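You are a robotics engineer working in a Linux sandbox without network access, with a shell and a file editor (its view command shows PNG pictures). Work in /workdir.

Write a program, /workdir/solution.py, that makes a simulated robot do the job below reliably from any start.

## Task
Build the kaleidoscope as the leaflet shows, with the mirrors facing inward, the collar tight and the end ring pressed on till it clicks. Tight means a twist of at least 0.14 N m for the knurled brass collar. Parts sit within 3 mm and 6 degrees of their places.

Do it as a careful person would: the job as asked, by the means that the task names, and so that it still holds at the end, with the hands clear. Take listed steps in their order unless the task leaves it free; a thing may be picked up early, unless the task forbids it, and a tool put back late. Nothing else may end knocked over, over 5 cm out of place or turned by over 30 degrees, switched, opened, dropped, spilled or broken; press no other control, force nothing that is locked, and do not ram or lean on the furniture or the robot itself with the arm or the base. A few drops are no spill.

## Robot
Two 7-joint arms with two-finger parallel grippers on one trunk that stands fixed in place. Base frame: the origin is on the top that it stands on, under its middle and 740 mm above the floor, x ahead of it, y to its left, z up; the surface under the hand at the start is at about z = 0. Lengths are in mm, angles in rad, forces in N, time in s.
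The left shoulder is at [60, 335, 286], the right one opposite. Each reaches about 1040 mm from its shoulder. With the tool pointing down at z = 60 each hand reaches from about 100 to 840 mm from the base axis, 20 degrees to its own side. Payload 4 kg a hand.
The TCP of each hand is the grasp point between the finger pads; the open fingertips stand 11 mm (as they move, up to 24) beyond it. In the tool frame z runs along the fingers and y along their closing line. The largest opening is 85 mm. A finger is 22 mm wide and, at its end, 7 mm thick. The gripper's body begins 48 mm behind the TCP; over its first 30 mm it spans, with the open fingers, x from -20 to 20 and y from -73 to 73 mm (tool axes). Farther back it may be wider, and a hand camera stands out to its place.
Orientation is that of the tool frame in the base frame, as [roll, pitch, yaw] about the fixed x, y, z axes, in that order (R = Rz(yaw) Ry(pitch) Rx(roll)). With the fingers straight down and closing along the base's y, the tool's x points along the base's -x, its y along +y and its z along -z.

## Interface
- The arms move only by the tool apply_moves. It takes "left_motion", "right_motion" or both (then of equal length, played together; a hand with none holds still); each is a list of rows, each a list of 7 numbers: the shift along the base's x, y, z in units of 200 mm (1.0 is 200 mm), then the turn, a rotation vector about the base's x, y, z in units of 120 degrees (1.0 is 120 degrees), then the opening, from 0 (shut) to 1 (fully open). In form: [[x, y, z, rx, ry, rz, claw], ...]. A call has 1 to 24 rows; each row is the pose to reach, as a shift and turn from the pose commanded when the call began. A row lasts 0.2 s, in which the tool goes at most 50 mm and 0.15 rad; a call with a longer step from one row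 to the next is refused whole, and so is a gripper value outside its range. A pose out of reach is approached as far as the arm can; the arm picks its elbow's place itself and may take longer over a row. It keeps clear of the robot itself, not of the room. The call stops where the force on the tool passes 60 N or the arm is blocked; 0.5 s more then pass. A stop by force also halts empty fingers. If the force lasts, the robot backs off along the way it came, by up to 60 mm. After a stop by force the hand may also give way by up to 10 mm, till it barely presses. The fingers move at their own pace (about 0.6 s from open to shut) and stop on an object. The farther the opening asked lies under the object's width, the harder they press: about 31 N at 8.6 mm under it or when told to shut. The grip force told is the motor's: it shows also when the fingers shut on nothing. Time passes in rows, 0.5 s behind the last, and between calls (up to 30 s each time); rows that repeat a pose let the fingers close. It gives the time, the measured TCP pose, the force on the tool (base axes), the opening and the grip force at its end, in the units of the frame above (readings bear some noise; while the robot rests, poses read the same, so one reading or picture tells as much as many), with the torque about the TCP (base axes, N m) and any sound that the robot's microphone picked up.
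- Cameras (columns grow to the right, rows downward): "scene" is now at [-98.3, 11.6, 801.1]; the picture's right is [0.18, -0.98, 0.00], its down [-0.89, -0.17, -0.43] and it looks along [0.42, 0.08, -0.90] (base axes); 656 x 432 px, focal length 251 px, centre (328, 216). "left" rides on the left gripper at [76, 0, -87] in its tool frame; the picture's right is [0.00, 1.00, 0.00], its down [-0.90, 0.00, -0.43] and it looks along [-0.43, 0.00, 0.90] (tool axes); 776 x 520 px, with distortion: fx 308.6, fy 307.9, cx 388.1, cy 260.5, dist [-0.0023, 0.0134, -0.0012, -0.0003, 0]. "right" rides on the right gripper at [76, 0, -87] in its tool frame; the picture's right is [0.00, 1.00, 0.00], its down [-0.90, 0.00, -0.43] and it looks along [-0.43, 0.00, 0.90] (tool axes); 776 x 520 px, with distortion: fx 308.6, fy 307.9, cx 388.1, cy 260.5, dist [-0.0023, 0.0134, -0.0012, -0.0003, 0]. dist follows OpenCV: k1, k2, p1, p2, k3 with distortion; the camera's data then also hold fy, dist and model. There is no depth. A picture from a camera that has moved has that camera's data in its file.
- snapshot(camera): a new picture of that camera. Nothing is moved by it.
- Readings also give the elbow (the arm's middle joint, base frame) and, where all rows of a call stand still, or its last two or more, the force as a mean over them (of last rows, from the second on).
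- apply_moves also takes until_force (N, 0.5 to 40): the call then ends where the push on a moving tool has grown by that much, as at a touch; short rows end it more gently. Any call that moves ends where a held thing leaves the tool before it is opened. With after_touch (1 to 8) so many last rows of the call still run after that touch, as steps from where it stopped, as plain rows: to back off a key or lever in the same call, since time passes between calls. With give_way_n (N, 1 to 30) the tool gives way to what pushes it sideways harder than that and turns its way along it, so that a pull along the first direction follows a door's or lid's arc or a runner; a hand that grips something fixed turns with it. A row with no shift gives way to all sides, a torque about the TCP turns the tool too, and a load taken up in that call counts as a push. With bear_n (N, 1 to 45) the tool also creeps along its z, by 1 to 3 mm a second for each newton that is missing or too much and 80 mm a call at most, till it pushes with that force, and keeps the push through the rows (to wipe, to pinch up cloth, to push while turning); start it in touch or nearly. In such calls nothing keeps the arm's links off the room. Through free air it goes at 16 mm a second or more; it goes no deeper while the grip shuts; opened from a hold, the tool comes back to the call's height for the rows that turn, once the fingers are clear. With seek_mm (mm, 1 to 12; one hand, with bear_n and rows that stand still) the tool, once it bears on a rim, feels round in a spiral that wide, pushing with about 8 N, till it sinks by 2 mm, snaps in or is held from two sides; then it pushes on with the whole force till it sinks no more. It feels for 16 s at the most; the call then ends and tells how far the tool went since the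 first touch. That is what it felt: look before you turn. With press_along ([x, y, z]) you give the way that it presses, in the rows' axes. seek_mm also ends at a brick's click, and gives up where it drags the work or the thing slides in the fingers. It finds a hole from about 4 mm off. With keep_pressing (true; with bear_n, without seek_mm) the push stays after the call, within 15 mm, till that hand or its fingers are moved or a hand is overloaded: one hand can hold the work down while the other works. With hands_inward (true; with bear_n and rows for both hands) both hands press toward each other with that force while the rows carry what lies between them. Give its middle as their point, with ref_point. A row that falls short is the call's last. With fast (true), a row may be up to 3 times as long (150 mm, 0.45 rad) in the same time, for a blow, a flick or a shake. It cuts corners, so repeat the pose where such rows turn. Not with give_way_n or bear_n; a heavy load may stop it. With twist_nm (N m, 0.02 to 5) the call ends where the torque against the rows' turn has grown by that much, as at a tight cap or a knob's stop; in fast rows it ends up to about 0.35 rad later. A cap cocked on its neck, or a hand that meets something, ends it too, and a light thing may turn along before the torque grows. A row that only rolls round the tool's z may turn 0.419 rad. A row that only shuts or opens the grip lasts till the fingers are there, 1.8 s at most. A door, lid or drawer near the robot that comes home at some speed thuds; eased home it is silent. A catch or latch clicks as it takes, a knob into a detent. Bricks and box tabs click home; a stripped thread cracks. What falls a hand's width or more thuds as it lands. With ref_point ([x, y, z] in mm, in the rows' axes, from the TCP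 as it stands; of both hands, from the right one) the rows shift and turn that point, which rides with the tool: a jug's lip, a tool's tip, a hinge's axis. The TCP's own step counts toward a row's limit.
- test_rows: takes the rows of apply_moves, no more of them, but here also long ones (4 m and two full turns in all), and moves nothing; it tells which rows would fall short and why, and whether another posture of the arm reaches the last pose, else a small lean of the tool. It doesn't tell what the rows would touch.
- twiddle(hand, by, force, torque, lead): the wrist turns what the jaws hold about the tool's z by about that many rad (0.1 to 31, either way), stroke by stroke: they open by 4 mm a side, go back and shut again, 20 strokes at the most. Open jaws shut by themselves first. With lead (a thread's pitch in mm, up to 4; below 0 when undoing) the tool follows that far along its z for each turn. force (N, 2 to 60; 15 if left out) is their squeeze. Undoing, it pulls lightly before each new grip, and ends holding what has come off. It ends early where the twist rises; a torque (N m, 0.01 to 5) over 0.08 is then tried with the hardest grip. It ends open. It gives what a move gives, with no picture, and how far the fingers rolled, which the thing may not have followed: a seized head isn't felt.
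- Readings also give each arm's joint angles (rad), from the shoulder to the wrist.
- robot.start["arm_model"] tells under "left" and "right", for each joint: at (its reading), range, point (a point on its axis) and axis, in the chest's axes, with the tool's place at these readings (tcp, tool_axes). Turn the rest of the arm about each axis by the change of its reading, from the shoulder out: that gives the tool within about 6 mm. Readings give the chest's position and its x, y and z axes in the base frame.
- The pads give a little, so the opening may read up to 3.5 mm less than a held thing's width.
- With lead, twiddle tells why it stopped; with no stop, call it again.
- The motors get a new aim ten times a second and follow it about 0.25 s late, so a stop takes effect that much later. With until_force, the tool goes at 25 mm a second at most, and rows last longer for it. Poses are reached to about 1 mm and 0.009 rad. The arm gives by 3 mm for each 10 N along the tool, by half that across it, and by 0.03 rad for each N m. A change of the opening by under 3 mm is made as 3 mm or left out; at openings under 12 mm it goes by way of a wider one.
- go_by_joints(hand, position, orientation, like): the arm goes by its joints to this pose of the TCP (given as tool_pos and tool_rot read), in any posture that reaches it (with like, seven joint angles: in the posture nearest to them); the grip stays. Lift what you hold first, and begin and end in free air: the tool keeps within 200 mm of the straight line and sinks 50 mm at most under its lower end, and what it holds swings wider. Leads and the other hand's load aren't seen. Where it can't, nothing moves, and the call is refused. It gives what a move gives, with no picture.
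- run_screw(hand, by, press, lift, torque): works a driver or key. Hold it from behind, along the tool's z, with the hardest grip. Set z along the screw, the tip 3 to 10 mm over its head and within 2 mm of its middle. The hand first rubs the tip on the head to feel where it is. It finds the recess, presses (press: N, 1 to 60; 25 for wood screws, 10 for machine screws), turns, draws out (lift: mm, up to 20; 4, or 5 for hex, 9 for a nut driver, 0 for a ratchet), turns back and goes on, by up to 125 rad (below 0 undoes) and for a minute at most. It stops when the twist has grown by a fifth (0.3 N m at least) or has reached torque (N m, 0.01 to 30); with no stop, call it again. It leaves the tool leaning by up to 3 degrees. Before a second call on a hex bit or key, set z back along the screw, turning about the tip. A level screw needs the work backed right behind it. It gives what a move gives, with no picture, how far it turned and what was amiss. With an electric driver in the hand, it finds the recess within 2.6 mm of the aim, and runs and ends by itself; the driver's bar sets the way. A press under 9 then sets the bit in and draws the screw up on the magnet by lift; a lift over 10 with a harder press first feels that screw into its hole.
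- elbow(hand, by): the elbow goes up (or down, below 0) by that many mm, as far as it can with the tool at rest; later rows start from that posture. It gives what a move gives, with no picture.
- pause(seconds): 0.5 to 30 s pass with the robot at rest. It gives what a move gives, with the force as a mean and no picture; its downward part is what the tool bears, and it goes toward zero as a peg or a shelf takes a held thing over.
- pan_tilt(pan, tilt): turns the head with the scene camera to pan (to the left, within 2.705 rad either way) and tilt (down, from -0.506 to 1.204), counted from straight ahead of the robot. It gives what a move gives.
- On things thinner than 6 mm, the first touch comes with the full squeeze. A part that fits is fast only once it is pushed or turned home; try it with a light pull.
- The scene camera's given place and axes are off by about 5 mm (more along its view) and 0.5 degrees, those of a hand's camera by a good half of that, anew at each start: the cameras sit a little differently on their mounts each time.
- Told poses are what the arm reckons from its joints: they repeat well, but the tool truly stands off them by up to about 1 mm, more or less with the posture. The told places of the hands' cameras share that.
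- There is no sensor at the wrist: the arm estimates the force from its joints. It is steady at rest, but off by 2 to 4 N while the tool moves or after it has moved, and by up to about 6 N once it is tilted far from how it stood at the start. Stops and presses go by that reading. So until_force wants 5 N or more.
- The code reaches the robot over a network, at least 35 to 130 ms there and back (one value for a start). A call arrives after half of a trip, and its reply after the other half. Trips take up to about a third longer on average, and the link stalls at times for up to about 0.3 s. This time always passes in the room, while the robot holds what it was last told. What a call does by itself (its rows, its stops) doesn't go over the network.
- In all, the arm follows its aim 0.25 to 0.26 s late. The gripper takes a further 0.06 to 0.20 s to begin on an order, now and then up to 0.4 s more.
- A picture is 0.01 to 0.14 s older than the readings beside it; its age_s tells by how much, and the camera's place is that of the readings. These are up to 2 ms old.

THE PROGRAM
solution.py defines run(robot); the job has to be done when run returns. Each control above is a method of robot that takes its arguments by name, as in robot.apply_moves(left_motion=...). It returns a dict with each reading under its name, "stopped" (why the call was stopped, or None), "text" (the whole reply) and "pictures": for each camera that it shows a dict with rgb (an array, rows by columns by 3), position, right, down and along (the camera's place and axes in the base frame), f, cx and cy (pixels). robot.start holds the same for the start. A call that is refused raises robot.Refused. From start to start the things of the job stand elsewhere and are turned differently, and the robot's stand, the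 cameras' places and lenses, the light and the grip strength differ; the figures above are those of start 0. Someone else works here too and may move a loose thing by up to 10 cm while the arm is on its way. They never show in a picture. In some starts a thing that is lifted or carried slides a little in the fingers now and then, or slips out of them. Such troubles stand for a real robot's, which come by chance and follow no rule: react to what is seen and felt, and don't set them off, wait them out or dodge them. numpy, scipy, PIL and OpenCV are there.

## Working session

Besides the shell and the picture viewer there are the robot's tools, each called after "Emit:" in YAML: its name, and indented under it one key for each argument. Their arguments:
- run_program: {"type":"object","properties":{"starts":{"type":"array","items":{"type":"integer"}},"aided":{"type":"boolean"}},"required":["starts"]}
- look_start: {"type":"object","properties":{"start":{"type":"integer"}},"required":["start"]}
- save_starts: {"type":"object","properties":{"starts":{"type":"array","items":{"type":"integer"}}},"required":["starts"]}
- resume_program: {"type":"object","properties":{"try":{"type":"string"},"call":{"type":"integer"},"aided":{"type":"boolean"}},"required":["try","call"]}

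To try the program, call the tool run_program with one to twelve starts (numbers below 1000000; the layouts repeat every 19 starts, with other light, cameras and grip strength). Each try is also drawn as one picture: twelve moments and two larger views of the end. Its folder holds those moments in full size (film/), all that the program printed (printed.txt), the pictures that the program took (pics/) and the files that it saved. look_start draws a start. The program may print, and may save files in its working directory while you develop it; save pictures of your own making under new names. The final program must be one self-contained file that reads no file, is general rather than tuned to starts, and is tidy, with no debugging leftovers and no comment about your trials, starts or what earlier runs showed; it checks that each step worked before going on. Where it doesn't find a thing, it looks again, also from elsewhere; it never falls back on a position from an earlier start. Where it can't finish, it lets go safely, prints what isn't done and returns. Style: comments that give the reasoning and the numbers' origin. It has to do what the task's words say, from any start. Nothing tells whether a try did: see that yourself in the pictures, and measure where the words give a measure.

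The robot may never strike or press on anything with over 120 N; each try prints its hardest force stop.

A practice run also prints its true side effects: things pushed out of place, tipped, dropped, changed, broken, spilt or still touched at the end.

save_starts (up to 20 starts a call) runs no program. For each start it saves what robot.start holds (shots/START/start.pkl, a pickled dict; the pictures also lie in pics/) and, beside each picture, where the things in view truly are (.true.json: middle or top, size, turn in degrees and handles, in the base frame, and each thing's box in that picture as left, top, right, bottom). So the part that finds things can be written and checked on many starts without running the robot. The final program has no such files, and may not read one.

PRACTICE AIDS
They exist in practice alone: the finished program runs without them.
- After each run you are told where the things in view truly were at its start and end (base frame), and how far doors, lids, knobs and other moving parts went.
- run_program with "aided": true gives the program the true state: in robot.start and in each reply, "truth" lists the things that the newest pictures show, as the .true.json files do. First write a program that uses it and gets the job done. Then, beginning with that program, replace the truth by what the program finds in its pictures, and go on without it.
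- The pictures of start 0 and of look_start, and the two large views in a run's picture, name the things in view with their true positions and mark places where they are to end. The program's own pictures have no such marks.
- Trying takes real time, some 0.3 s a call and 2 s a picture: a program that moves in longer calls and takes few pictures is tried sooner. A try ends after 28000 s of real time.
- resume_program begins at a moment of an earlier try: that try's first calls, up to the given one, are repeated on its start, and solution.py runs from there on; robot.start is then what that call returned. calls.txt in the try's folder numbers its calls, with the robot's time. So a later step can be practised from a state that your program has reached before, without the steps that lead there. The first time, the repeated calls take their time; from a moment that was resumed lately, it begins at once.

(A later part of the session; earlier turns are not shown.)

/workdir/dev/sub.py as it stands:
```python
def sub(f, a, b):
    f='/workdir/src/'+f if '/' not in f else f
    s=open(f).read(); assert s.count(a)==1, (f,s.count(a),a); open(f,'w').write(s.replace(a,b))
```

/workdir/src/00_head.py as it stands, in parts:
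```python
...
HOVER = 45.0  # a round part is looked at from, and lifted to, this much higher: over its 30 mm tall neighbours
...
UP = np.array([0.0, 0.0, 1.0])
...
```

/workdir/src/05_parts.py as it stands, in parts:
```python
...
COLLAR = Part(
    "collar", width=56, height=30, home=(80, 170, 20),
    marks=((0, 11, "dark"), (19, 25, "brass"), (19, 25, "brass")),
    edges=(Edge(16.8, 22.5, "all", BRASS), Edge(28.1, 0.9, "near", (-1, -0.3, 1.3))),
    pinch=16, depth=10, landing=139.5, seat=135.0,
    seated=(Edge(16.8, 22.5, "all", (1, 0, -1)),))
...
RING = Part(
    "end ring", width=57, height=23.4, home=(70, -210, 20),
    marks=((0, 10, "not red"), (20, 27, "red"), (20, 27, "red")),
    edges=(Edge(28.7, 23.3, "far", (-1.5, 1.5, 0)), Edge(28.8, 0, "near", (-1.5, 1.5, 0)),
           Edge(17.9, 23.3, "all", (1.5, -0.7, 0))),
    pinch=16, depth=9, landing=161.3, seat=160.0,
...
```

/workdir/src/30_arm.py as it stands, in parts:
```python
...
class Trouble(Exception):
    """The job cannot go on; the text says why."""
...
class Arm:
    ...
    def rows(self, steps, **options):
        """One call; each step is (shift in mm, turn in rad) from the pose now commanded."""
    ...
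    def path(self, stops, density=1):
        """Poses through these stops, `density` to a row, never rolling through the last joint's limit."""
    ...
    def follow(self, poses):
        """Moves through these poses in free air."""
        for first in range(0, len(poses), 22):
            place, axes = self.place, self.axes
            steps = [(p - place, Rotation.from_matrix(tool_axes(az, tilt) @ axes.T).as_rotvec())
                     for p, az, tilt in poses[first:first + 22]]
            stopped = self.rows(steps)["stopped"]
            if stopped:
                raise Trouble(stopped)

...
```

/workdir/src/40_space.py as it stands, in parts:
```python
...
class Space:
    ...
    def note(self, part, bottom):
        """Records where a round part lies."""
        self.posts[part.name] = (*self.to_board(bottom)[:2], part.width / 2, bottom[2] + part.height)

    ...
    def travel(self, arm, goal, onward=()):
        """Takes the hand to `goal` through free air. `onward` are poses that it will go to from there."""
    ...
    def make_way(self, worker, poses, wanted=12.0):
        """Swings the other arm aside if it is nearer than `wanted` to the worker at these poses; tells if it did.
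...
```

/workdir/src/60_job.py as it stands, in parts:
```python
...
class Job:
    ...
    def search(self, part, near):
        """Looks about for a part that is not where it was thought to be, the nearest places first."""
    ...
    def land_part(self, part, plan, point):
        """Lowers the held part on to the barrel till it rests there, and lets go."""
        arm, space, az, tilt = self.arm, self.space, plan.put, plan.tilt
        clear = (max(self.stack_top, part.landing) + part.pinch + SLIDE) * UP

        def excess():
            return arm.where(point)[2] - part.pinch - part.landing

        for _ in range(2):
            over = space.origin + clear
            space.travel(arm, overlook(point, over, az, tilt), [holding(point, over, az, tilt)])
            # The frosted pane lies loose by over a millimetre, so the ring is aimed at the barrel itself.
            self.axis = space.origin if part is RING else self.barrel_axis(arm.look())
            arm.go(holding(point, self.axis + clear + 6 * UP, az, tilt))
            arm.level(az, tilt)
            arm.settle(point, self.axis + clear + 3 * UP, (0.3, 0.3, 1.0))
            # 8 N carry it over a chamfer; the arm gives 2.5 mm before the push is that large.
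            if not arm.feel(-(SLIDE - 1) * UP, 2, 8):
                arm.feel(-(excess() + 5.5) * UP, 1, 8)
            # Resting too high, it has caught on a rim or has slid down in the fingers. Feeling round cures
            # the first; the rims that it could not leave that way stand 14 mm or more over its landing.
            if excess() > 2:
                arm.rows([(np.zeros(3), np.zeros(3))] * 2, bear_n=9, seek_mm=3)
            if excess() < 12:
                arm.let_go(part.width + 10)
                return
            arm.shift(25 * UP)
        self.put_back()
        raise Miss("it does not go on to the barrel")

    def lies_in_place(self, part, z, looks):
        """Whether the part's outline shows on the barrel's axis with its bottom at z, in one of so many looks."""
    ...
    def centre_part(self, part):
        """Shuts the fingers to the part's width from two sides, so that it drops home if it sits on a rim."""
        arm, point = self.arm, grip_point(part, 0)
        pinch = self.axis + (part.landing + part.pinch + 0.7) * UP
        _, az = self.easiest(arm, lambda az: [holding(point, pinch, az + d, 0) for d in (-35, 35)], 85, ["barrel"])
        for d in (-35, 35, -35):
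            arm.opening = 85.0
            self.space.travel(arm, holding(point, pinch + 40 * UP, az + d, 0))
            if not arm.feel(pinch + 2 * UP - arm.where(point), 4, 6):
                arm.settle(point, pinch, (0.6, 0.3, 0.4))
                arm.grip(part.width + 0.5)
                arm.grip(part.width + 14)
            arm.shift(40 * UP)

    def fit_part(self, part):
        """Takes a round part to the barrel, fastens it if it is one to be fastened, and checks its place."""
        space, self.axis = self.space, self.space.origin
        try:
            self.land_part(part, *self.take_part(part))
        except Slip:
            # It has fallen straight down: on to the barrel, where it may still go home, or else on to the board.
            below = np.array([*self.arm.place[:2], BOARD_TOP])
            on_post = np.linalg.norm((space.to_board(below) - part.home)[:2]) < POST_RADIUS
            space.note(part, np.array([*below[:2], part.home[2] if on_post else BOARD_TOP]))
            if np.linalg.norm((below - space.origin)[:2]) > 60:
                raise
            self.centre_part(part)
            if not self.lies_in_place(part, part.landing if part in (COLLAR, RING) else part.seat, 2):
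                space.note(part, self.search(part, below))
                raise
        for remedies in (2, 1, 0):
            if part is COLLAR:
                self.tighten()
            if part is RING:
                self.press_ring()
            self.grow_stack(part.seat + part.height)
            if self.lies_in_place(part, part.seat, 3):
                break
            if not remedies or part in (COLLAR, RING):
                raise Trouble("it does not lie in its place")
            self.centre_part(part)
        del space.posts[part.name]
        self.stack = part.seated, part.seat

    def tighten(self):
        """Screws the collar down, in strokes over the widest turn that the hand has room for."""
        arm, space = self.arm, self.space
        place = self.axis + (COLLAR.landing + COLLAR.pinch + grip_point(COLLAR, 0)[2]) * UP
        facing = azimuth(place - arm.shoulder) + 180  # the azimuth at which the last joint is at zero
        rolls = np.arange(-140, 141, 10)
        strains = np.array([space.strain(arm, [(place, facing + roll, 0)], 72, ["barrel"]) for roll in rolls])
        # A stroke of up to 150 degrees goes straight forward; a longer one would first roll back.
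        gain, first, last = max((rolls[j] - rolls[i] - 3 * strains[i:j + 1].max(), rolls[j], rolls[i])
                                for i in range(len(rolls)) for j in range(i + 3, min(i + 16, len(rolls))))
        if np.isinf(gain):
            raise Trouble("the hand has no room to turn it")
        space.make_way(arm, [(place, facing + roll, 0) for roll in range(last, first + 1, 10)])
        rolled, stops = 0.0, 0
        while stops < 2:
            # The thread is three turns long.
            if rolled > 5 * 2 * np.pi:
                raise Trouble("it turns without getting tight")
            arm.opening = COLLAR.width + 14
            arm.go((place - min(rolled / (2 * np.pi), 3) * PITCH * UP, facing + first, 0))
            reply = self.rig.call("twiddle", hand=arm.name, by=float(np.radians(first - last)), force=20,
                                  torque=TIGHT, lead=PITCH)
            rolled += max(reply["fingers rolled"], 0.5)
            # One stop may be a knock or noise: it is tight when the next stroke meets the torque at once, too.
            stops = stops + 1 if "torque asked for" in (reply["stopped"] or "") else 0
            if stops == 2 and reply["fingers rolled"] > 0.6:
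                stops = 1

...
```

Emit:
run_program:
  starts: [0,1,2,3,4,5,6,7,8,9,10,11]
  aided: true

```text
start 0: the program ran to its end; ended at 123 s after 81 calls; force stops 0; side effects: none; picture: runs/034_start0/film.png
truly, at the start (base frame, mm): mirror strip middle [424.0, 403.0, 81.0], turned -135.0 degrees; mirror strip middle [378.0, 357.0, 81.0], turned -135.0 degrees; mirror strip middle [332.0, 311.0, 81.0], turned -135.0 degrees; clear round pane middle [180.0, 152.0, 40.0], turned -45.0 degrees; glass chip dish middle [113.0, 85.0, 28.0], turned -45.0 degrees; frosted round pane middle [244.0, 88.0, 40.0], turned -45.0 degrees; knurled brass collar middle [453.0, 283.0, 35.0], turned -45.0 degrees; red end ring middle [177.0, 21.0, 32.0], turned -45.0 degrees; kaleidoscope barrel middle [276.0, 219.0, 81.0], turned -135.0 degrees; kaleidoscope leaflet middle [534.0, 87.0, 133.0], turned -137.0 degrees
truly, at the end (base frame, mm): mirror strip middle [273.0, 208.0, 93.0], turned 165.0 degrees; mirror strip middle [268.0, 227.0, 93.0], turned 45.0 degrees; mirror strip middle [287.0, 222.0, 93.0], turned -75.0 degrees; clear round pane middle [180.0, 152.0, 40.0], turned -45.0 degrees; glass chip dish middle [113.0, 85.0, 28.0], turned -45.0 degrees; frosted round pane middle [244.0, 88.0, 40.0], turned -45.0 degrees; knurled brass collar middle [453.0, 283.0, 35.0], turned -45.0 degrees; red end ring middle [177.0, 21.0, 32.0], turned -45.0 degrees; kaleidoscope barrel middle [276.0, 219.0, 81.0], turned -135.0 degrees; kaleidoscope work board middle [301.0, 194.0, 24.0], turned -135.0 degrees; kaleidoscope leaflet middle [534.0, 87.0, 133.0], turned -137.0 degrees
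!!! dropped mirror 0 [  5.  10. 223.] [([-26.0, 234.0, 81.0], 0), ([-26.0, 169.0, 81.0], 0), ([5.0, 10.0, 93.0], 0)]
!!! MISS #30 test
!!! dropped mirror 1 [-12.  -2. 262.] [([-26.0, 234.0, 81.0], 0), ([-12.0, -0.0, 93.0], 0), ([5.0, 10.0, 93.0], 0)]
!!! MISS #52 test
!!! dropped mirror 2 [  4. -11. 284.] [([5.0, -10.0, 93.0], 0), ([-12.0, -0.0, 93.0], 0), ([5.0, 10.0, 93.0], 0)]
!!! MISS #75 test
The kaleidoscope is built.

start 1: the program ran to its end; ended at 95 s after 70 calls; force stops 0; side effects: none; picture: runs/034_start1/film.png
truly, at the start (base frame, mm): mirror strip middle [424.0, 403.0, 81.0], turned -135.0 degrees; mirror strip middle [378.0, 357.0, 81.0], turned -135.0 degrees; mirror strip middle [332.0, 311.0, 81.0], turned -135.0 degrees; clear round pane middle [180.0, 152.0, 40.0], turned -45.0 degrees; glass chip dish middle [113.0, 85.0, 28.0], turned -45.0 degrees; frosted round pane middle [244.0, 88.0, 40.0], turned -45.0 degrees; knurled brass collar middle [453.0, 283.0, 35.0], turned -45.0 degrees; red end ring middle [177.0, 21.0, 32.0], turned -45.0 degrees; kaleidoscope leaflet middle [514.0, 37.0, 133.0], turned -144.0 degrees; kaleidoscope barrel middle [276.0, 219.0, 81.0], turned -135.0 degrees
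truly, at the end (base frame, mm): mirror strip middle [424.0, 403.0, 81.0], turned -135.0 degrees; mirror strip middle [378.0, 357.0, 81.0], turned -135.0 degrees; mirror strip middle [332.0, 311.0, 81.0], turned -135.0 degrees; clear round pane middle [180.0, 152.0, 40.0], turned -45.0 degrees; glass chip dish middle [113.0, 85.0, 28.0], turned -45.0 degrees; frosted round pane middle [244.0, 88.0, 40.0], turned -45.0 degrees; knurled brass collar middle [351.0, 269.0, 35.0], turned -41.0 degrees; red end ring middle [177.0, 21.0, 32.0], turned -45.0 degrees; kaleidoscope barrel middle [276.0, 219.0, 81.0], turned -135.0 degrees; kaleidoscope work board middle [301.0, 194.0, 24.0], turned -135.0 degrees; kaleidoscope leaflet middle [514.0, 37.0, 133.0], turned -144.0 degrees
!!! dropped collar off 5 [ -0.   4. 185.] [([18.0, 88.0, 35.0], 180)]
!!! MISS #22 test
Stopped at collar: it is nowhere in sight. Not done: collar, clear pane, chip dish, frosted pane, end ring.

start 2: the program ran to its end; ended at 160 s after 90 calls; force stops 0; side effects: none; picture: runs/034_start2/film.png
truly, at the start (base frame, mm): mirror strip middle [165.0, -65.0, 81.0], turned -90.0 degrees; mirror strip middle [165.0, -130.0, 81.0], turned -90.0 degrees; mirror strip middle [165.0, -195.0, 81.0], turned -90.0 degrees; frosted round pane middle [260.0, -415.0, 40.0], turned 0.0 degrees; knurled brass collar middle [270.0, -130.0, 35.0], turned 0.0 degrees; red end ring middle [260.0, -510.0, 32.0], turned 0.0 degrees; kaleidoscope leaflet middle [483.0, -409.0, 133.0], turned -94.0 degrees
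truly, at the end (base frame, mm): mirror strip middle [165.0, -65.0, 81.0], turned -90.0 degrees; mirror strip middle [165.0, -130.0, 81.0], turned -90.0 degrees; mirror strip middle [165.0, -195.0, 81.0], turned -90.0 degrees; clear round pane middle [170.0, -415.0, 40.0], turned 0.0 degrees; glass chip dish middle [170.0, -510.0, 28.0], turned 0.0 degrees; frosted round pane middle [260.0, -415.0, 40.0], turned 0.0 degrees; knurled brass collar middle [383.0, -218.0, 26.0], turned 151.0 degrees; red end ring middle [260.0, -510.0, 32.0], turned 0.0 degrees; kaleidoscope barrel middle [190.0, -300.0, 81.0], turned -90.0 degrees; kaleidoscope work board middle [225.0, -300.0, 24.0], turned -90.0 degrees; kaleidoscope leaflet middle [484.0, -409.0, 133.0], turned -94.0 degrees
!!! dropped collar off 12 [  4.  13. 187.] [([193.0, 81.0, 26.0], 149)]
!!! MISS #25 test
Stopped at collar: the left hand finds no free way. Not done: collar, clear pane, chip dish, frosted pane, end ring.

start 3: the program ran to its end; ended at 86 s after 55 calls; force stops 0; side effects: none; picture: runs/034_start3/film.png
truly, at the start (base frame, mm): mirror strip middle [424.0, 403.0, 81.0], turned -135.0 degrees; mirror strip middle [378.0, 357.0, 81.0], turned -135.0 degrees; mirror strip middle [332.0, 311.0, 81.0], turned -135.0 degrees; clear round pane middle [180.0, 152.0, 40.0], turned -45.0 degrees; glass chip dish middle [113.0, 85.0, 28.0], turned -45.0 degrees; frosted round pane middle [244.0, 88.0, 40.0], turned -45.0 degrees; knurled brass collar middle [453.0, 283.0, 35.0], turned -45.0 degrees; red end ring middle [177.0, 21.0, 32.0], turned -45.0 degrees; kaleidoscope leaflet middle [503.0, 54.0, 133.0], turned -130.0 degrees; kaleidoscope barrel middle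 [276.0, 219.0, 81.0], turned -135.0 degrees
truly, at the end (base frame, mm): mirror strip middle [424.0, 403.0, 81.0], turned -135.0 degrees; mirror strip middle [378.0, 357.0, 81.0], turned -135.0 degrees; mirror strip middle [332.0, 311.0, 81.0], turned -135.0 degrees; clear round pane middle [180.0, 152.0, 40.0], turned -45.0 degrees; glass chip dish middle [113.0, 85.0, 28.0], turned -45.0 degrees; frosted round pane middle [244.0, 88.0, 40.0], turned -45.0 degrees; knurled brass collar middle [276.0, 219.0, 154.0], turned 137.0 degrees; red end ring middle [177.0, 21.0, 32.0], turned -45.0 degrees; kaleidoscope barrel middle [276.0, 219.0, 81.0], turned -135.0 degrees; kaleidoscope work board middle [301.0, 194.0, 24.0], turned -135.0 degrees; kaleidoscope leaflet middle [503.0, 54.0, 133.0], turned -130.0 degrees
!!! dropped collar off 2 [  0.   2. 184.] [([0.0, -1.0, 154.0], 0)]
!!! MISS #22 test
Stopped at collar: row 1 steps farther than a row can; nothing moved. Not done: collar, clear pane, chip dish, frosted pane, end ring.

start 4: the program ran to its end; ended at 413 s after 207 calls; force stops 0; side effects: none; picture: runs/034_start4/film.png
truly, at the start (base frame, mm): mirror strip middle [424.0, 403.0, 81.0], turned -135.0 degrees; mirror strip middle [378.0, 357.0, 81.0], turned -135.0 degrees; mirror strip middle [332.0, 311.0, 81.0], turned -135.0 degrees; clear round pane middle [180.0, 152.0, 40.0], turned -45.0 degrees; glass chip dish middle [113.0, 85.0, 28.0], turned -45.0 degrees; frosted round pane middle [244.0, 88.0, 40.0], turned -45.0 degrees; knurled brass collar middle [453.0, 283.0, 35.0], turned -45.0 degrees; red end ring middle [177.0, 21.0, 32.0], turned -45.0 degrees; kaleidoscope barrel middle [276.0,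 219.0, 81.0], turned -135.0 degrees; kaleidoscope work board middle [301.0, 194.0, 24.0], turned -135.0 degrees; checked cloth middle [720.0, 518.0, 21.0], its own corners [[818.0, 454.0, 1.0], [692.0, 438.0, 1.0], [681.0, 539.0, 31.0], [802.0, 622.0, 1.0]], 27% lying open; kaleidoscope leaflet middle [546.0, 98.0, 133.0], turned -130.0 degrees
truly, at the end (base frame, mm): mirror strip middle [424.0, 403.0, 81.0], turned -135.0 degrees; mirror strip middle [378.0, 357.0, 81.0], turned -135.0 degrees; mirror strip middle [332.0, 311.0, 81.0], turned -135.0 degrees; clear round pane middle [276.0, 220.0, 159.0], turned 75.0 degrees; glass chip dish middle [291.0, 165.0, 42.0], turned 43.0 degrees; frosted round pane middle [244.0, 88.0, 40.0], turned -45.0 degrees; knurled brass collar middle [276.0, 219.0, 150.0], turned -94.0 degrees; red end ring middle [177.0, 21.0, 32.0], turned -45.0 degrees; kaleidoscope barrel middle [276.0, 219.0, 81.0], turned -134.0 degrees; kaleidoscope work board middle [301.0, 194.0, 24.0], turned -135.0 degrees; kaleidoscope leaflet middle [546.0, 98.0, 133.0], turned -130.0 degrees; checked cloth middle [720.0, 518.0, 21.0], its own corners [[818.0, 454.0, 1.0], [692.0, 438.0, 1.0], [681.0, 539.0, 31.0], [802.0, 622.0, 1.0]], 27% lying open
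!!! dropped collar off 12 [ -0.  12. 186.] [([64.0, 123.0, 35.0], 0)]
!!! MISS #22 test
!!! dropped clear pane off 0 [ -1.  -0. 204.] [([1.0, -5.0, 164.0], 18)]
!!! MISS #114 test
!!! dropped chip dish off 45 [ 38. -21. 217.] [([49.0, -28.0, 42.0], 140)]
!!! MISS #153 test
Stopped at chip dish: it is nowhere in sight. Not done: chip dish, frosted pane, end ring.

start 5: the program ran to its end; ended at 91 s after 67 calls; force stops 0; side effects: none; picture: runs/034_start5/film.png
truly, at the start (base frame, mm): mirror strip middle [424.0, 474.0, 81.0], turned -135.0 degrees; mirror strip middle [378.0, 428.0, 81.0], turned -135.0 degrees; mirror strip middle [332.0, 382.0, 81.0], turned -135.0 degrees; clear round pane middle [180.0, 223.0, 40.0], turned -45.0 degrees; glass chip dish middle [113.0, 156.0, 28.0], turned -45.0 degrees; frosted round pane middle [244.0, 159.0, 40.0], turned -45.0 degrees; knurled brass collar middle [453.0, 354.0, 35.0], turned -45.0 degrees; red end ring middle [177.0, 92.0, 32.0], turned -45.0 degrees; kaleidoscope leaflet middle [440.0, 55.0, 133.0], turned -144.0 degrees; kaleidoscope barrel middle [276.0, 290.0, 81.0], turned -135.0 degrees
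truly, at the end (base frame, mm): mirror strip middle [378.0, 428.0, 81.0], turned -135.0 degrees; mirror strip middle [332.0, 381.0, 81.0], turned -135.0 degrees; clear round pane middle [180.0, 223.0, 40.0], turned -45.0 degrees; glass chip dish middle [113.0, 156.0, 28.0], turned -45.0 degrees; frosted round pane middle [244.0, 159.0, 40.0], turned -45.0 degrees; knurled brass collar middle [138.0, 362.0, 15.0], turned 145.0 degrees; red end ring middle [177.0, 92.0, 32.0], turned -45.0 degrees; kaleidoscope barrel middle [276.0, 290.0, 81.0], turned -135.0 degrees; kaleidoscope leaflet middle [440.0, 55.0, 133.0], turned -144.0 degrees; kaleidoscope work board middle [301.0, 265.0, 24.0], turned -135.0 degrees
!!! dropped collar off 12 [ -4.  11. 186.] [([-147.0, -46.0, 15.0], 180)]
!!! MISS #22 test
Stopped at collar: it is nowhere in sight. Not done: collar, clear pane, chip dish, frosted pane, end ring.

start 6: the program ran to its end; ended at 127 s after 81 calls; force stops 0; side effects: none; picture: runs/034_start6/film.png
truly, at the start (base frame, mm): mirror strip middle [424.0, 474.0, 81.0], turned -135.0 degrees; mirror strip middle [378.0, 428.0, 81.0], turned -135.0 degrees; mirror strip middle [332.0, 382.0, 81.0], turned -135.0 degrees; clear round pane middle [180.0, 223.0, 40.0], turned -45.0 degrees; glass chip dish middle [113.0, 156.0, 28.0], turned -45.0 degrees; frosted round pane middle [244.0, 159.0, 40.0], turned -45.0 degrees; knurled brass collar middle [452.0, 354.0, 35.0], turned -45.0 degrees; red end ring middle [177.0, 92.0, 32.0], turned -45.0 degrees; kaleidoscope leaflet middle [462.0, 68.0, 133.0], turned -130.0 degrees; kaleidoscope barrel middle [276.0, 290.0, 81.0], turned -135.0 degrees; kaleidoscope work board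 middle [300.0, 265.0, 24.0], turned -135.0 degrees
truly, at the end (base frame, mm): mirror strip middle [272.0, 279.0, 93.0], turned 165.0 degrees; mirror strip middle [268.0, 298.0, 93.0], turned 45.0 degrees; mirror strip middle [287.0, 293.0, 93.0], turned -75.0 degrees; clear round pane middle [180.0, 223.0, 40.0], turned -45.0 degrees; glass chip dish middle [113.0, 156.0, 28.0], turned -45.0 degrees; frosted round pane middle [244.0, 159.0, 40.0], turned -45.0 degrees; knurled brass collar middle [452.0, 354.0, 35.0], turned -45.0 degrees; red end ring middle [177.0, 92.0, 32.0], turned -45.0 degrees; kaleidoscope barrel middle [276.0, 290.0, 81.0], turned -135.0 degrees; kaleidoscope leaflet middle [462.0, 68.0, 133.0], turned -130.0 degrees; kaleidoscope work board middle [300.0, 265.0, 24.0], turned -135.0 degrees
!!! dropped mirror 0 [  6.  10. 223.] [([-25.0, 235.0, 81.0], 0), ([-25.0, 170.0, 81.0], 0), ([6.0, 10.0, 93.0], 0)]
!!! MISS #28 test
!!! dropped mirror 1 [-12.  -1. 262.] [([-25.0, 235.0, 81.0], 0), ([-11.0, -0.0, 93.0], 0), ([6.0, 10.0, 93.0], 0)]
!!! MISS #48 test
!!! dropped mirror 2 [  7.  -9. 271.] [([5.0, -11.0, 93.0], 0), ([-11.0, -0.0, 93.0], 0), ([6.0, 10.0, 93.0], 0)]
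!!! MISS #75 test
The kaleidoscope is built.

start 7: the program ran to its end; ended at 123 s after 83 calls; force stops 0; side effects: none; picture: runs/034_start7/film.png
truly, at the start (base frame, mm): mirror strip middle [424.0, 403.0, 81.0], turned -135.0 degrees; mirror strip middle [378.0, 357.0, 81.0], turned -135.0 degrees; mirror strip middle [332.0, 311.0, 81.0], turned -135.0 degrees; clear round pane middle [180.0, 152.0, 40.0], turned -45.0 degrees; glass chip dish middle [113.0, 85.0, 28.0], turned -45.0 degrees; frosted round pane middle [244.0, 88.0, 40.0], turned -45.0 degrees; knurled brass collar middle [453.0, 283.0, 35.0], turned -45.0 degrees; red end ring middle [177.0, 21.0, 32.0], turned -45.0 degrees; kaleidoscope leaflet middle [470.0, 24.0, 133.0], turned -141.0 degrees; kaleidoscope barrel middle [276.0, 219.0, 81.0], turned -135.0 degrees
truly, at the end (base frame, mm): mirror strip middle [273.0, 208.0, 93.0], turned 165.0 degrees; mirror strip middle [268.0, 227.0, 93.0], turned 45.0 degrees; mirror strip middle [287.0, 222.0, 93.0], turned -75.0 degrees; clear round pane middle [180.0, 152.0, 40.0], turned -45.0 degrees; glass chip dish middle [113.0, 85.0, 28.0], turned -45.0 degrees; frosted round pane middle [244.0, 88.0, 40.0], turned -45.0 degrees; knurled brass collar middle [453.0, 283.0, 35.0], turned -45.0 degrees; red end ring middle [177.0, 21.0, 32.0], turned -45.0 degrees; kaleidoscope barrel middle [276.0, 219.0, 81.0], turned -135.0 degrees; kaleidoscope work board middle [301.0, 194.0, 24.0], turned -135.0 degrees; kaleidoscope leaflet middle [470.0, 24.0, 133.0], turned -141.0 degrees
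!!! dropped mirror 0 [  5.  11. 223.] [([-25.0, 236.0, 81.0], 0), ([-25.0, 171.0, 81.0], 0), ([6.0, 11.0, 93.0], 0)]
!!! MISS #27 test
!!! dropped mirror 1 [-11.   0. 263.] [([-25.0, 236.0, 81.0], 0), ([-11.0, 1.0, 93.0], 0), ([6.0, 11.0, 93.0], 0)]
!!! MISS #53 test
!!! dropped mirror 2 [  5. -10. 274.] [([6.0, -9.0, 93.0], 0), ([-11.0, 1.0, 93.0], 0), ([6.0, 11.0, 93.0], 0)]
!!! MISS #77 test
The kaleidoscope is built.

start 8: the program ran to its end; ended at 442 s after 246 calls; force stops 0; side effects: none; picture: runs/034_start8/film.png
truly, at the start (base frame, mm): mirror strip middle [424.0, 474.0, 81.0], turned -135.0 degrees; mirror strip middle [378.0, 428.0, 81.0], turned -135.0 degrees; mirror strip middle [332.0, 382.0, 81.0], turned -135.0 degrees; clear round pane middle [180.0, 223.0, 40.0], turned -45.0 degrees; glass chip dish middle [113.0, 156.0, 28.0], turned -45.0 degrees; frosted round pane middle [244.0, 159.0, 40.0], turned -45.0 degrees; knurled brass collar middle [453.0, 354.0, 35.0], turned -45.0 degrees; red end ring middle [177.0, 92.0, 32.0], turned -45.0 degrees; kaleidoscope leaflet middle [393.0, 52.0, 133.0], turned -134.0 degrees; kaleidoscope barrel middle [276.0, 290.0, 81.0], turned -135.0 degrees; kaleidoscope work board middle [301.0, 265.0, 24.0], turned -135.0 degrees
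truly, at the end (base frame, mm): mirror strip middle [424.0, 474.0, 81.0], turned -135.0 degrees; mirror strip middle [378.0, 428.0, 81.0], turned -135.0 degrees; mirror strip middle [332.0, 382.0, 81.0], turned -135.0 degrees; frosted round pane middle [274.0, 290.0, 177.0], turned -21.0 degrees; knurled brass collar middle [276.0, 290.0, 150.0], turned -60.0 degrees; red end ring middle [271.0, 291.0, 181.0], turned 19.0 degrees; kaleidoscope barrel middle [276.0, 290.0, 81.0], turned -135.0 degrees; kaleidoscope leaflet middle [393.0, 52.0, 133.0], turned -134.0 degrees; kaleidoscope work board middle [301.0, 265.0, 24.0], turned -135.0 degrees; checked cloth middle [720.0, 589.0, 21.0], its own corners [[818.0, 524.0, 1.0], [692.0, 509.0, 1.0], [681.0, 610.0, 31.0], [802.0, 693.0, 1.0]], 27% lying open
!!! dropped collar off 0 [ -0.   0. 185.] [([-0.0, 1.0, 154.0], 0)]
!!! MISS #24 test
!!! dropped clear pane off 12 [ -8.  -5. 208.] [([-4.0, -1.0, 164.0], 16)]
!!! MISS #78 test
!!! dropped chip dish off 0 [  2.   1. 211.] [([-1.0, 0.0, 169.0], 0)]
!!! MISS #118 test
!!! dropped frosted pane off 5 [ -4.  -2. 216.] [([-5.0, -1.0, 178.0], 6)]
!!! MISS #159 test
!!! dropped end ring off 5 [ -4.  -3. 222.] [([-4.0, -3.0, 181.0], 20)]
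!!! MISS #196 test
Stopped at end ring: it is nowhere in sight. Not done: end ring.

start 9: the program ran to its end; ended at 141 s after 88 calls; force stops 0; side effects: none; picture: runs/034_start9/film.png
truly, at the start (base frame, mm): mirror strip middle [165.0, -65.0, 81.0], turned -90.0 degrees; mirror strip middle [165.0, -130.0, 81.0], turned -90.0 degrees; mirror strip middle [165.0, -195.0, 81.0], turned -90.0 degrees; clear round pane middle [170.0, -415.0, 40.0], turned 0.0 degrees; glass chip dish middle [170.0, -510.0, 28.0], turned 0.0 degrees; frosted round pane middle [260.0, -415.0, 40.0], turned 0.0 degrees; knurled brass collar middle [270.0, -130.0, 35.0], turned 0.0 degrees; red end ring middle [260.0, -510.0, 32.0], turned 0.0 degrees; kaleidoscope leaflet middle [469.0, -410.0, 133.0], turned -91.0 degrees; kaleidoscope barrel middle [190.0, -300.0, 81.0], turned -90.0 degrees; kaleidoscope work board middle [225.0, -300.0, 24.0], turned -90.0 degrees
truly, at the end (base frame, mm): mirror strip middle [165.0, -65.0, 81.0], turned -90.0 degrees; mirror strip middle [165.0, -130.0, 81.0], turned -90.0 degrees; mirror strip middle [165.0, -195.0, 81.0], turned -90.0 degrees; clear round pane middle [170.0, -415.0, 40.0], turned 0.0 degrees; glass chip dish middle [170.0, -510.0, 28.0], turned 0.0 degrees; frosted round pane middle [260.0, -415.0, 40.0], turned 0.0 degrees; knurled brass collar middle [216.0, -217.0, 35.0], turned 130.0 degrees; red end ring middle [260.0, -510.0, 32.0], turned 0.0 degrees; kaleidoscope barrel middle [190.0, -300.0, 81.0], turned -90.0 degrees; kaleidoscope work board middle [225.0, -300.0, 24.0], turned -90.0 degrees; kaleidoscope leaflet middle [469.0, -410.0, 133.0], turned -91.0 degrees
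!!! dropped collar off 12 [  3.  11. 187.] [([26.0, 83.0, 35.0], 180)]
!!! MISS #26 test
Stopped at collar: it is nowhere in sight. Not done: collar, clear pane, chip dish, frosted pane, end ring.

start 10: the program ran to its end; ended at 124 s after 82 calls; force stops 0; side effects: none; picture: runs/034_start10/film.png
truly, at the start (base frame, mm): mirror strip middle [424.0, 403.0, 81.0], turned -135.0 degrees; mirror strip middle [378.0, 357.0, 81.0], turned -135.0 degrees; mirror strip middle [332.0, 311.0, 81.0], turned -135.0 degrees; clear round pane middle [180.0, 152.0, 40.0], turned -45.0 degrees; glass chip dish middle [113.0, 85.0, 28.0], turned -45.0 degrees; frosted round pane middle [244.0, 88.0, 40.0], turned -45.0 degrees; knurled brass collar middle [453.0, 283.0, 35.0], turned -45.0 degrees; red end ring middle [177.0, 21.0, 32.0], turned -45.0 degrees; kaleidoscope leaflet middle [537.0, 74.0, 133.0], turned -128.0 degrees
truly, at the end (base frame, mm): mirror strip middle [273.0, 208.0, 93.0], turned 165.0 degrees; mirror strip middle [268.0, 228.0, 93.0], turned 45.0 degrees; mirror strip middle [287.0, 222.0, 93.0], turned -74.0 degrees; clear round pane middle [180.0, 152.0, 40.0], turned -45.0 degrees; glass chip dish middle [113.0, 85.0, 28.0], turned -45.0 degrees; frosted round pane middle [244.0, 88.0, 40.0], turned -45.0 degrees; knurled brass collar middle [453.0, 283.0, 35.0], turned -45.0 degrees; red end ring middle [177.0, 21.0, 32.0], turned -45.0 degrees; kaleidoscope barrel middle [276.0, 219.0, 81.0], turned -135.0 degrees; kaleidoscope work board middle [301.0, 194.0, 24.0], turned -135.0 degrees; kaleidoscope leaflet middle [537.0, 74.0, 133.0], turned -128.0 degrees
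!!! dropped mirror 0 [  5.  11. 224.] [([-25.0, 235.0, 81.0], 0), ([-26.0, 169.0, 81.0], 0), ([5.0, 10.0, 93.0], 0)]
!!! MISS #27 test
!!! dropped mirror 1 [-12.  -0. 264.] [([-25.0, 235.0, 81.0], 0), ([-12.0, 0.0, 93.0], 0), ([5.0, 10.0, 93.0], 0)]
!!! MISS #45 test
!!! MISS #57 it slipped out of the fingers
!!! dropped mirror 2 [  5. -10. 275.] [([5.0, -10.0, 93.0], 0), ([-12.0, 0.0, 93.0], 0), ([5.0, 10.0, 93.0], 0)]
!!! MISS #76 test
The kaleidoscope is built.

start 11: the program ran to its end; ended at 404 s after 223 calls; force stops 0; side effects: none; picture: runs/034_start11/film.png
truly, at the start (base frame, mm): mirror strip middle [424.0, 474.0, 81.0], turned -135.0 degrees; mirror strip middle [378.0, 428.0, 81.0], turned -135.0 degrees; mirror strip middle [332.0, 382.0, 81.0], turned -135.0 degrees; clear round pane middle [180.0, 223.0, 40.0], turned -45.0 degrees; glass chip dish middle [113.0, 156.0, 28.0], turned -45.0 degrees; frosted round pane middle [244.0, 159.0, 40.0], turned -45.0 degrees; knurled brass collar middle [452.0, 354.0, 35.0], turned -45.0 degrees; red end ring middle [177.0, 92.0, 32.0], turned -45.0 degrees; kaleidoscope leaflet middle [433.0, 39.0, 133.0], turned -133.0 degrees; kaleidoscope barrel middle [276.0, 290.0, 81.0], turned -135.0 degrees; kaleidoscope work board middle [300.0, 265.0, 24.0], turned -135.0 degrees; checked cloth middle [719.0, 589.0, 21.0], its own corners [[818.0, 525.0, 1.0], [692.0, 509.0, 1.0], [681.0, 610.0, 31.0], [801.0, 693.0, 1.0]], 27% lying open
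truly, at the end (base frame, mm): mirror strip middle [424.0, 474.0, 81.0], turned -135.0 degrees; mirror strip middle [378.0, 428.0, 81.0], turned -135.0 degrees; mirror strip middle [332.0, 382.0, 81.0], turned -135.0 degrees; glass chip dish middle [276.0, 289.0, 169.0], turned 24.0 degrees; frosted round pane middle [274.0, 288.0, 178.0], turned -9.0 degrees; knurled brass collar middle [276.0, 290.0, 150.0], turned -60.0 degrees; red end ring middle [177.0, 92.0, 32.0], turned -45.0 degrees; kaleidoscope leaflet middle [433.0, 39.0, 133.0], turned -133.0 degrees; kaleidoscope barrel middle [276.0, 290.0, 81.0], turned -134.0 degrees; kaleidoscope work board middle [300.0, 265.0, 24.0], turned -135.0 degrees; checked cloth middle [719.0, 589.0, 21.0], its own corners [[818.0, 525.0, 1.0], [692.0, 509.0, 1.0], [681.0, 610.0, 31.0], [801.0, 693.0, 1.0]], 27% lying open
!!! dropped collar off 0 [  0.   0. 184.] [([-0.0, 1.0, 154.0], 0)]
!!! MISS #24 test
!!! dropped clear pane off 0 [  1.  -0. 206.] [([-0.0, 1.0, 159.0], 0)]
!!! MISS #81 test
!!! dropped chip dish off 5 [ -2.  -1. 212.] [([-4.0, -1.0, 171.0], 7)]
!!! MISS #123 test
!!! dropped frosted pane off 12 [ -9.  -6. 218.] [([-10.0, -5.0, 179.0], 9)]
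!!! MISS #172 test
Stopped at frosted pane: it is nowhere in sight. Not done: frosted pane, end ring.
```

```bash
cd /workdir; sed -n '/MISS #22/,$p' runs/034_start3/log.txt | cut -c1-220 | head -60; echo; echo ======; sed -n '/MISS #196/,$p' runs/034_start8/log.txt | cut -c1-200 | head -50; echo =====; sed -n '/MISS #172/,$p' runs/034_start11/log.txt | cut -c1-200 | head -50
```

```text
!!! MISS #22 test
#23 L t33 n1 [276.6 219.9 206.6] az40.2 tl-0.0 roll-113 q7 113 sw-1  F [-3.8, 0.7, -0.9] w 85.3
#24 L t36 n10 uf6 [277.1 219.8 167. ] az40.2 tl-0.0 roll-113 q7 115 sw-0  F [-0.7, 0.0, 0.7] w 85.3
    settle #28 err [-0.44 -0.25  0.34] 
#29 L t42 n1 [276.4 219.5 166.3] az40.1 tl-0.0 roll-113 q7 114 sw-0  F [-1.5, 0.9, 0.7] w 57.2
#30 L t43 n1 [276.4 219.5 166.2] az40.1 tl-0.0 roll-113 q7 114 sw-0  F [-1.5, 1.0, 0.7] w 69.8
#31 L t44 n2 [276.  219.8 206.6] az40.1 tl-0.0 roll-113 q7 113 sw-1  F [-1.5, 0.5, -0.6] w 69.8
#32 L t46 n10 [277.2 219.7 205.9] az-250.1 tl0.1 roll-43 q7 44 sw-1  F [-0.6, -0.2, -1.4] w 85.3
#33 L t49 n10 uf6 [276.3 220.5 167.8] az-250.2 tl0.1 roll-43 q7 45 sw-0  F [-2.3, -1.0, 1.6] w 85.3
    settle #37 err [ 0.58  0.07 -0.16] 
#38 L t55 n1 [276.5 220.  165.9] az-249.7 tl-0.0 roll-43 q7 45 sw-0  F [-2.8, -0.2, -0.3] w 57.2
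#39 L t56 n1 [276.5 220.  165.9] az-250.2 tl-0.0 roll-43 q7 46 sw-0  F [-1.9, 0.1, -0.7] w 69.8
#40 L t57 n2 [276.5 220.4 206.1] az-250.2 tl0.0 roll-43 q7 44 sw-1  F [-0.3, 0.4, -1.5] w 69.8
#41 L t60 n10 [276.6 219.8 205.5] az40.1 tl0.2 roll-113 q7 113 sw-1  F [-0.4, 0.4, 1.8] w 85.3
#42 L t63 n10 uf6 [277.2 219.8 168.1] az40.2 tl0.2 roll-113 q7 114 sw-1  F [-2.1, 1.0, 2.4] w 85.3
    settle #44 err [-0.42 -0.15  0.24] 
#45 L t66 n1 [276.3 219.5 166.2] az40.2 tl0.2 roll-113 q7 114 sw-0  F [-0.5, 1.2, 0.0] w 57.2
#46 L t67 n1 [276.3 219.5 166.2] az40.2 tl0.2 roll-113 q7 114 sw-0  F [-0.6, 1.3, 0.0] w 69.8
#47 L t68 n2 [276.5 220.2 205.9] az40.2 tl0.2 roll-113 q7 113 sw-1  F [-2.6, -0.1, -0.2] w 69.8
    centre_part done 
#48 L t69 n1 [276.6 220.3 205.6] az40.2 tl0.2 roll-113 q7 113 sw-1  F [-2.7, 0.0, -0.1] w 69.8
#49 L t70 n2 [302.1 245.  232.9] az45.1 tl-0.5 roll-116 q7 116 sw-1  F [-1.9, 0.8, -0.4] w 69.8
#50 snap left
    fit_round [276.51 219.74 139.5 ] q1.00 g-0.18 d [-0.07 -0.22] 
    lies_in_place collar True 
#51 L t75 n16 [274.5 217.  168.7] az-197.1 tl0.4 roll11 q7 -8 sw-1  F [-9.0, -7.3, 9.1] w 75.2
#52 L t84 twiddle [277.7 218.4 182. ] az13.1 tl-0.1 roll-140 q7 130 sw-2 [ 17.   5. -15. 128.   6.  51.] F [-0.6, 2.3, 1.3] w 67.3 fingers rolled: 2.618 strokes: 2
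Stopped at collar: row 1 steps farther than a row can; nothing moved. Not done: collar, clear pane, chip dish, frosted pane, end ring.
#53 L t85 n2 [276.6 217.6 230.1] az13.1 tl-0.1 roll-140 q7 133 sw-1  F [-1.5, -0.4, -0.6] w 70.6
#54 L t86 n2 [277.6 218.4 289.8] az13.1 tl-0.0 roll-140 q7 136 sw0  F [-1.0, 0.7, 0.1] w 70.6

======
!!! MISS #196 test
#197 L t372 n1 [275.6 290.7 229.1] az-200.0 tl0.1 roll-10 q7 12 sw1  F [2.3, 0.4, -1.0] w 84.7
#198 L t374 n10 uf6 [275.2 289.1 190.1] az-200.0 tl0.1 roll-9 q7 10 sw-0  F [3.0, 0.7, -2.2] w 84.7
    settle #199 err [-0.52 -0.15 -0.14] 
#200 L t377 n1 [276.  289.2 188.5] az-200.0 tl0.1 roll-9 q7 10 sw-0  F [3.1, 1.5, -1.2] w 58.4
#201 L t378 n1 [276.  289.3 188.4] az-200.0 tl0.1 roll-9 q7 10 sw-0  F [3.4, 2.0, -1.2] w 71.0
#202 L t379 n2 [275.8 289.2 229.6] az-200.0 tl-0.3 roll-9 q7 12 sw1  F [2.1, 1.7, -1.1] w 71.0
#203 L t382 n10 [275.6 289.6 228. ] az-130.2 tl0.2 roll60 q7 -56 sw2  F [1.1, 0.5, -2.4] w 85.0
#204 L t384 n10 uf6 [275.9 289.4 190.4] az-130.3 tl0.3 roll60 q7 -58 sw-0  F [3.4, 2.2, -1.4] w 85.0
    settle #205 err [ 0.22 -0.26 -0.34] 
#206 L t386 n1 [273.9 290.4 188.8] az-130.4 tl-0.0 roll60 q7 -59 sw-0  F [0.6, 2.9, -1.5] w 60.9
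#207 L t388 n1 [273.8 290.5 188.7] az-130.4 tl0.0 roll60 q7 -59 sw-0  F [3.5, 1.1, -3.6] w 71.8
#208 L t389 n2 [275.2 289.2 228.4] az-130.4 tl-0.0 roll60 q7 -57 sw2  F [2.7, 1.5, -2.3] w 71.8
#209 L t392 n10 [275.6 289.2 228.4] az-199.9 tl0.2 roll-9 q7 11 sw1  F [1.6, 0.2, -3.4] w 85.0
#210 L t394 n10 uf6 [275.5 289.4 190.5] az-199.8 tl0.2 roll-9 q7 10 sw-1  F [2.3, 1.8, -2.3] w 85.0
    settle #214 err [-0.08 -0.21 -0.24] 
#215 L t400 n1 [275.6 289.5 188.3] az-199.8 tl0.1 roll-9 q7 10 sw-1  F [0.4, -0.5, -2.8] w 58.4
#216 L t401 n1 [275.6 289.5 188.3] az-199.8 tl0.1 roll-9 q7 10 sw-1  F [0.7, 0.4, -2.9] w 70.7
#217 L t402 n2 [276.  289.4 228.6] az-199.8 tl-0.0 roll-9 q7 11 sw1  F [2.6, 2.0, -2.8] w 70.7
    centre_part done 
#218 L t403 n1 [276.  289.3 228.2] az-199.8 tl0.2 roll-9 q7 11 sw1  F [2.1, 1.5, -2.7] w 70.7
#219 L t404 n1 [239.9 299.3 247.9] az-194.8 tl-0.5 roll-5 q7 10 sw3  F [2.2, 0.7, -1.2] w 70.7
#220 snap left
    fit_round [271.55 290.57 161.3 ] q0.23 g0.11 d [-4.    1.12] 
#221 L t405 n1 [240.7 298.3 247.5] az-195.3 tl0.4 roll-5 q7 9 sw3  F [1.8, 1.2, -2.5] w 70.7
#222 snap left
    fit_round [270.83 289.89 161.3 ] q0.22 g-0.13 d [-4.72  0.44] 
    lies_in_place end ring False 
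#223 L t408 n13 [267.3 274.  203.6] az-104.7 tl0.1 roll90 q7 -86 sw2  F [0.9, 3.7, -2.1] w 84.7
#224 snap left
    spot end ring NONE 
#225 L t414 n22 [270.3 304.  202.5] az-263.1 tl-0.1 roll-76 q7 78 sw0  F [1.6, 0.8, -3.0] w 84.7
#226 L t415 n1 [270.5 305.9 203.4] az-269.9 tl-0.1 roll-84 q7 85 sw-0  F [0.4, 0.4, -1.6] w 84.7
#227 snap left
    spot end ring NONE 
#228 L t417 n4 [261.7 196.8 202.5] az59.8 tl0.4 roll-86 q7 86 sw-1  F [1.7, 1.1, -0.8] w 84.7
#229 snap left
    spot end ring NONE 
#230 L t419 n4 [176.  283.9 202.9] az30.0 tl-0.1 roll-129 q7 131 sw1  F [1.7, 0.8, -1.7] w 84.7
#231 snap left
    spot end ring NONE 
#232 L t421 n8 [393.9 322.1 203.6] az45.1 tl-0.1 roll-134 q7 137 sw1  F [3.1, 1.6, -3.4] w 84.7
#233 snap left
    spot end ring NONE 
#234 L t424 n4 [297.1 416.  203. ] az60.3 tl0.1 roll-140 q7 140 sw-1  F [2.4, 0.2, -3.4] w 84.7
#235 snap left
    spot end ring NONE 
#236 L t428 n15 [168.7  76.4 202.7] az-30.2 tl-0.1 roll-143 q7 140 sw-4  F [1.6, 0.1, -1.7] w 84.7
#237 snap left
    spot end ring NONE 
=====
!!! MISS #172 test
#173 L t332 n1 [275.5 289.2 239.4] az-200.2 tl0.2 roll-9 q7 12 sw1  F [-0.5, 0.4, -0.3] w 85.2
#174 L t335 n10 uf6 [275.6 289.7 201.6] az-200.2 tl0.2 roll-10 q7 11 sw0  F [-0.9, -0.4, 0.0] w 85.2
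    settle #179 err [ 0.18  0.07 -0.31] 
#180 L t342 n1 [275.3 289.2 199.4] az-200.2 tl0.2 roll-9 q7 10 sw-0  F [-0.4, -2.1, 0.7] w 45.2
#181 L t343 n1 [275.3 289.2 199.4] az-200.2 tl0.2 roll-9 q7 10 sw-0  F [-0.4, -2.2, 0.8] w 58.4
#182 L t344 n2 [275.6 288.6 240.1] az-200.1 tl-0.0 roll-9 q7 12 sw1  F [-0.2, -0.3, -0.3] w 58.4
#183 L t347 n10 [275.3 289.7 239.6] az-130.2 tl-0.0 roll60 q7 -55 sw3  F [-0.1, -1.3, -1.5] w 85.2
#184 L t349 n10 uf6 [275.6 289.3 201.2] az-130.4 tl-0.0 roll60 q7 -57 sw1  F [0.4, -2.0, -1.1] w 85.2
    settle #185 err [-0.02  0.28 -0.11] 
#186 L t352 n1 [275.7 289.2 199.6] az-129.8 tl-0.0 roll61 q7 -58 sw1  F [1.8, 0.0, -1.6] w 45.2
#187 L t353 n1 [275.7 289.2 199.6] az-129.8 tl-0.0 roll61 q7 -58 sw1  F [1.8, -0.1, -1.6] w 58.4
#188 L t354 n2 [275.5 289.2 240.8] az-129.9 tl-0.1 roll61 q7 -56 sw3  F [-0.4, -3.2, -1.4] w 58.4
#189 L t356 n10 [275.8 289.3 238.3] az-200.3 tl0.2 roll-10 q7 12 sw1  F [-1.1, -2.0, -1.0] w 85.2
#190 L t359 n10 uf6 [275.7 289.2 202.1] az-200.1 tl0.2 roll-9 q7 10 sw0  F [1.0, -1.6, -1.0] w 85.2
    settle #193 err [ 0.58  0.15 -0.21] 
#194 L t364 n1 [275.  289.2 199.5] az-200.1 tl0.2 roll-9 q7 10 sw-0  F [1.2, -2.0, -1.5] w 45.2
#195 L t365 n1 [275.  289.2 199.5] az-200.1 tl0.2 roll-9 q7 10 sw-0  F [1.1, -2.0, -1.6] w 58.4
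#196 L t366 n2 [275.3 289.1 239.7] az-200.1 tl0.1 roll-9 q7 11 sw1  F [-0.4, -2.9, -2.2] w 58.4
    centre_part done 
#197 L t366 n1 [275.3 289.  239.8] az-200.1 tl0.2 roll-9 q7 11 sw1  F [-0.5, -3.3, -2.5] w 58.4
#198 L t367 n1 [240.5 298.3 241.2] az-195.4 tl-0.2 roll-5 q7 12 sw4  F [-0.1, -1.3, -1.0] w 58.4
#199 snap left
    fit_round [273.69 287.53 175.  ] q0.96 g0.65 d [-1.88 -1.75] 
#200 L t368 n1 [241.8 298.5 242.4] az-194.8 tl-0.1 roll-5 q7 11 sw4  F [-0.6, -1.9, -2.3] w 58.4
#201 snap left
    fit_round [273.73 287.75 175.  ] q0.99 g0.62 d [-1.84 -1.53] 
    lies_in_place frosted pane False 
#202 L t372 n12 [260.  277.6 203.3] az-104.9 tl0.2 roll90 q7 -84 sw3  F [-0.5, -1.1, 2.1] w 85.2
#203 snap left
    spot frosted pane NONE 
#204 L t377 n22 [264.7 307.6 202.9] az89.6 tl-0.0 roll-84 q7 86 sw0  F [0.4, -1.6, -1.2] w 85.2
#205 snap left
    spot frosted pane NONE 
#206 L t380 n8 [176.2 283.6 203.3] az30.2 tl0.1 roll-128 q7 134 sw5  F [1.1, -0.8, -1.9] w 85.2
#207 snap left
    spot frosted pane NONE 
#208 L t382 n4 [269.4 188.1 202.8] az15.1 tl-0.1 roll-131 q7 131 sw-1  F [-0.4, -1.5, -1.7] w 85.2
#209 snap left
    spot frosted pane NONE 
#210 L t386 n10 [293.6 418.7 203.7] az75.2 tl-0.1 roll-126 q7 125 sw-1  F [0.1, 0.4, -2.2] w 85.2
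#211 snap left
    spot frosted pane NONE 
#212 L t387 n4 [390.4 323.1 202.7] az59.5 tl0.1 roll-119 q7 120 sw-1  F [0.1, -0.5, 0.9] w 85.2
#213 snap left
    spot frosted pane NONE 
#214 L t391 n12 [ 78.5 172.7 203. ] az-14.9 tl0.1 roll-111 q7 138 sw20  F [0.2, -1.6, -1.1] w 85.2
#215 snap left
    spot frosted pane NONE 
#216 L t393 n4 [172.2  83.6 202.2] az0.4 tl-0.1 roll-114 q7 107 sw-7  F [-0.2, -1.7, -2.2] w 85.2
```

```bash
cd /workdir; python3 - <<'EOF'
import sys; sys.path.insert(0,'dev')
from sub import sub
J='60_job.py'
sub(J,'''        space.make_way(arm, [(place, facing + roll, 0) for roll in range(last, first + 1, 10)])
        rolled, stops = 0.0, 0
''','''        space.make_way(arm, [(place, facing + roll, 0) for roll in range(last, first + 1, 10)])
        arm.opening = COLLAR.width + 14
        # After a slip the fingers are no longer round the collar, and have to come from straight above.
        if np.linalg.norm(arm.place - place) > 20:
            space.travel(arm, (place + HOVER * UP, facing + first, 0))
        rolled, stops = 0.0, 0
''')
sub(J,'''                raise Trouble("it turns without getting tight")
            arm.opening = COLLAR.width + 14
''','''                raise Trouble("it turns without getting tight")
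''')
sub(J,'''for d in (-35, 35)], 85, ["barrel"])
        for d in (-35, 35, -35):
''','''for d in (-45, 45)], 85, ["barrel"])
        for d in (-45, 45, -45):
''')
sub(J,'''            self.centre_part(part)
            if not self.lies_in_place(part, part.landing if part in (COLLAR, RING) else part.seat, 2):
                space.note(part, self.search(part, below))
                raise
''','''            for _ in range(2):
                self.centre_part(part)
                if self.lies_in_place(part, part.landing if part in (COLLAR, RING) else part.seat, 2):
                    break
            else:
                space.note(part, self.search(part, below))
                raise
''')
sub('30_arm.py','''            stopped = self.rows(steps)["stopped"]
''','''            # A tool that has been forced to lean sideways also has to straighten, which takes a row more.
            if np.linalg.norm(steps[0][1]) > 0.145:
                steps.insert(0, np.divide(steps[0], 2))
            stopped = self.rows(steps)["stopped"]
''')
EOF
dev/build.sh; python3 dev/fake.py 0 2 2>&1 | cut -c1-200
```

```text
1648 solution.py
start 0 The kaleidoscope is built.
   t 297 cpu 6 [ 24.  99.  99.  40. 184.  44. 161. 144.] q7 147 m l t0 c6 | m l t0 c11 | m l t0 c17 | colla l t0 c3 | twiddle 150 from roll 90 | clear l t5 c12 | chip  l t0 c9 | frost l t0 c4 | end r 
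start 2 The kaleidoscope is built.
   t 363 cpu 10 [ 5. 99. 99.  9. 16. 71.  8. 22.] q7 167 JOINTS | m l t0 c8 | m l t0 c70 | m l t20 c113 | colla l t0 c12 | twiddle 120 from roll 140 | clear r t25 c52 | WAY [113.  86. 290.] | clear r 
```

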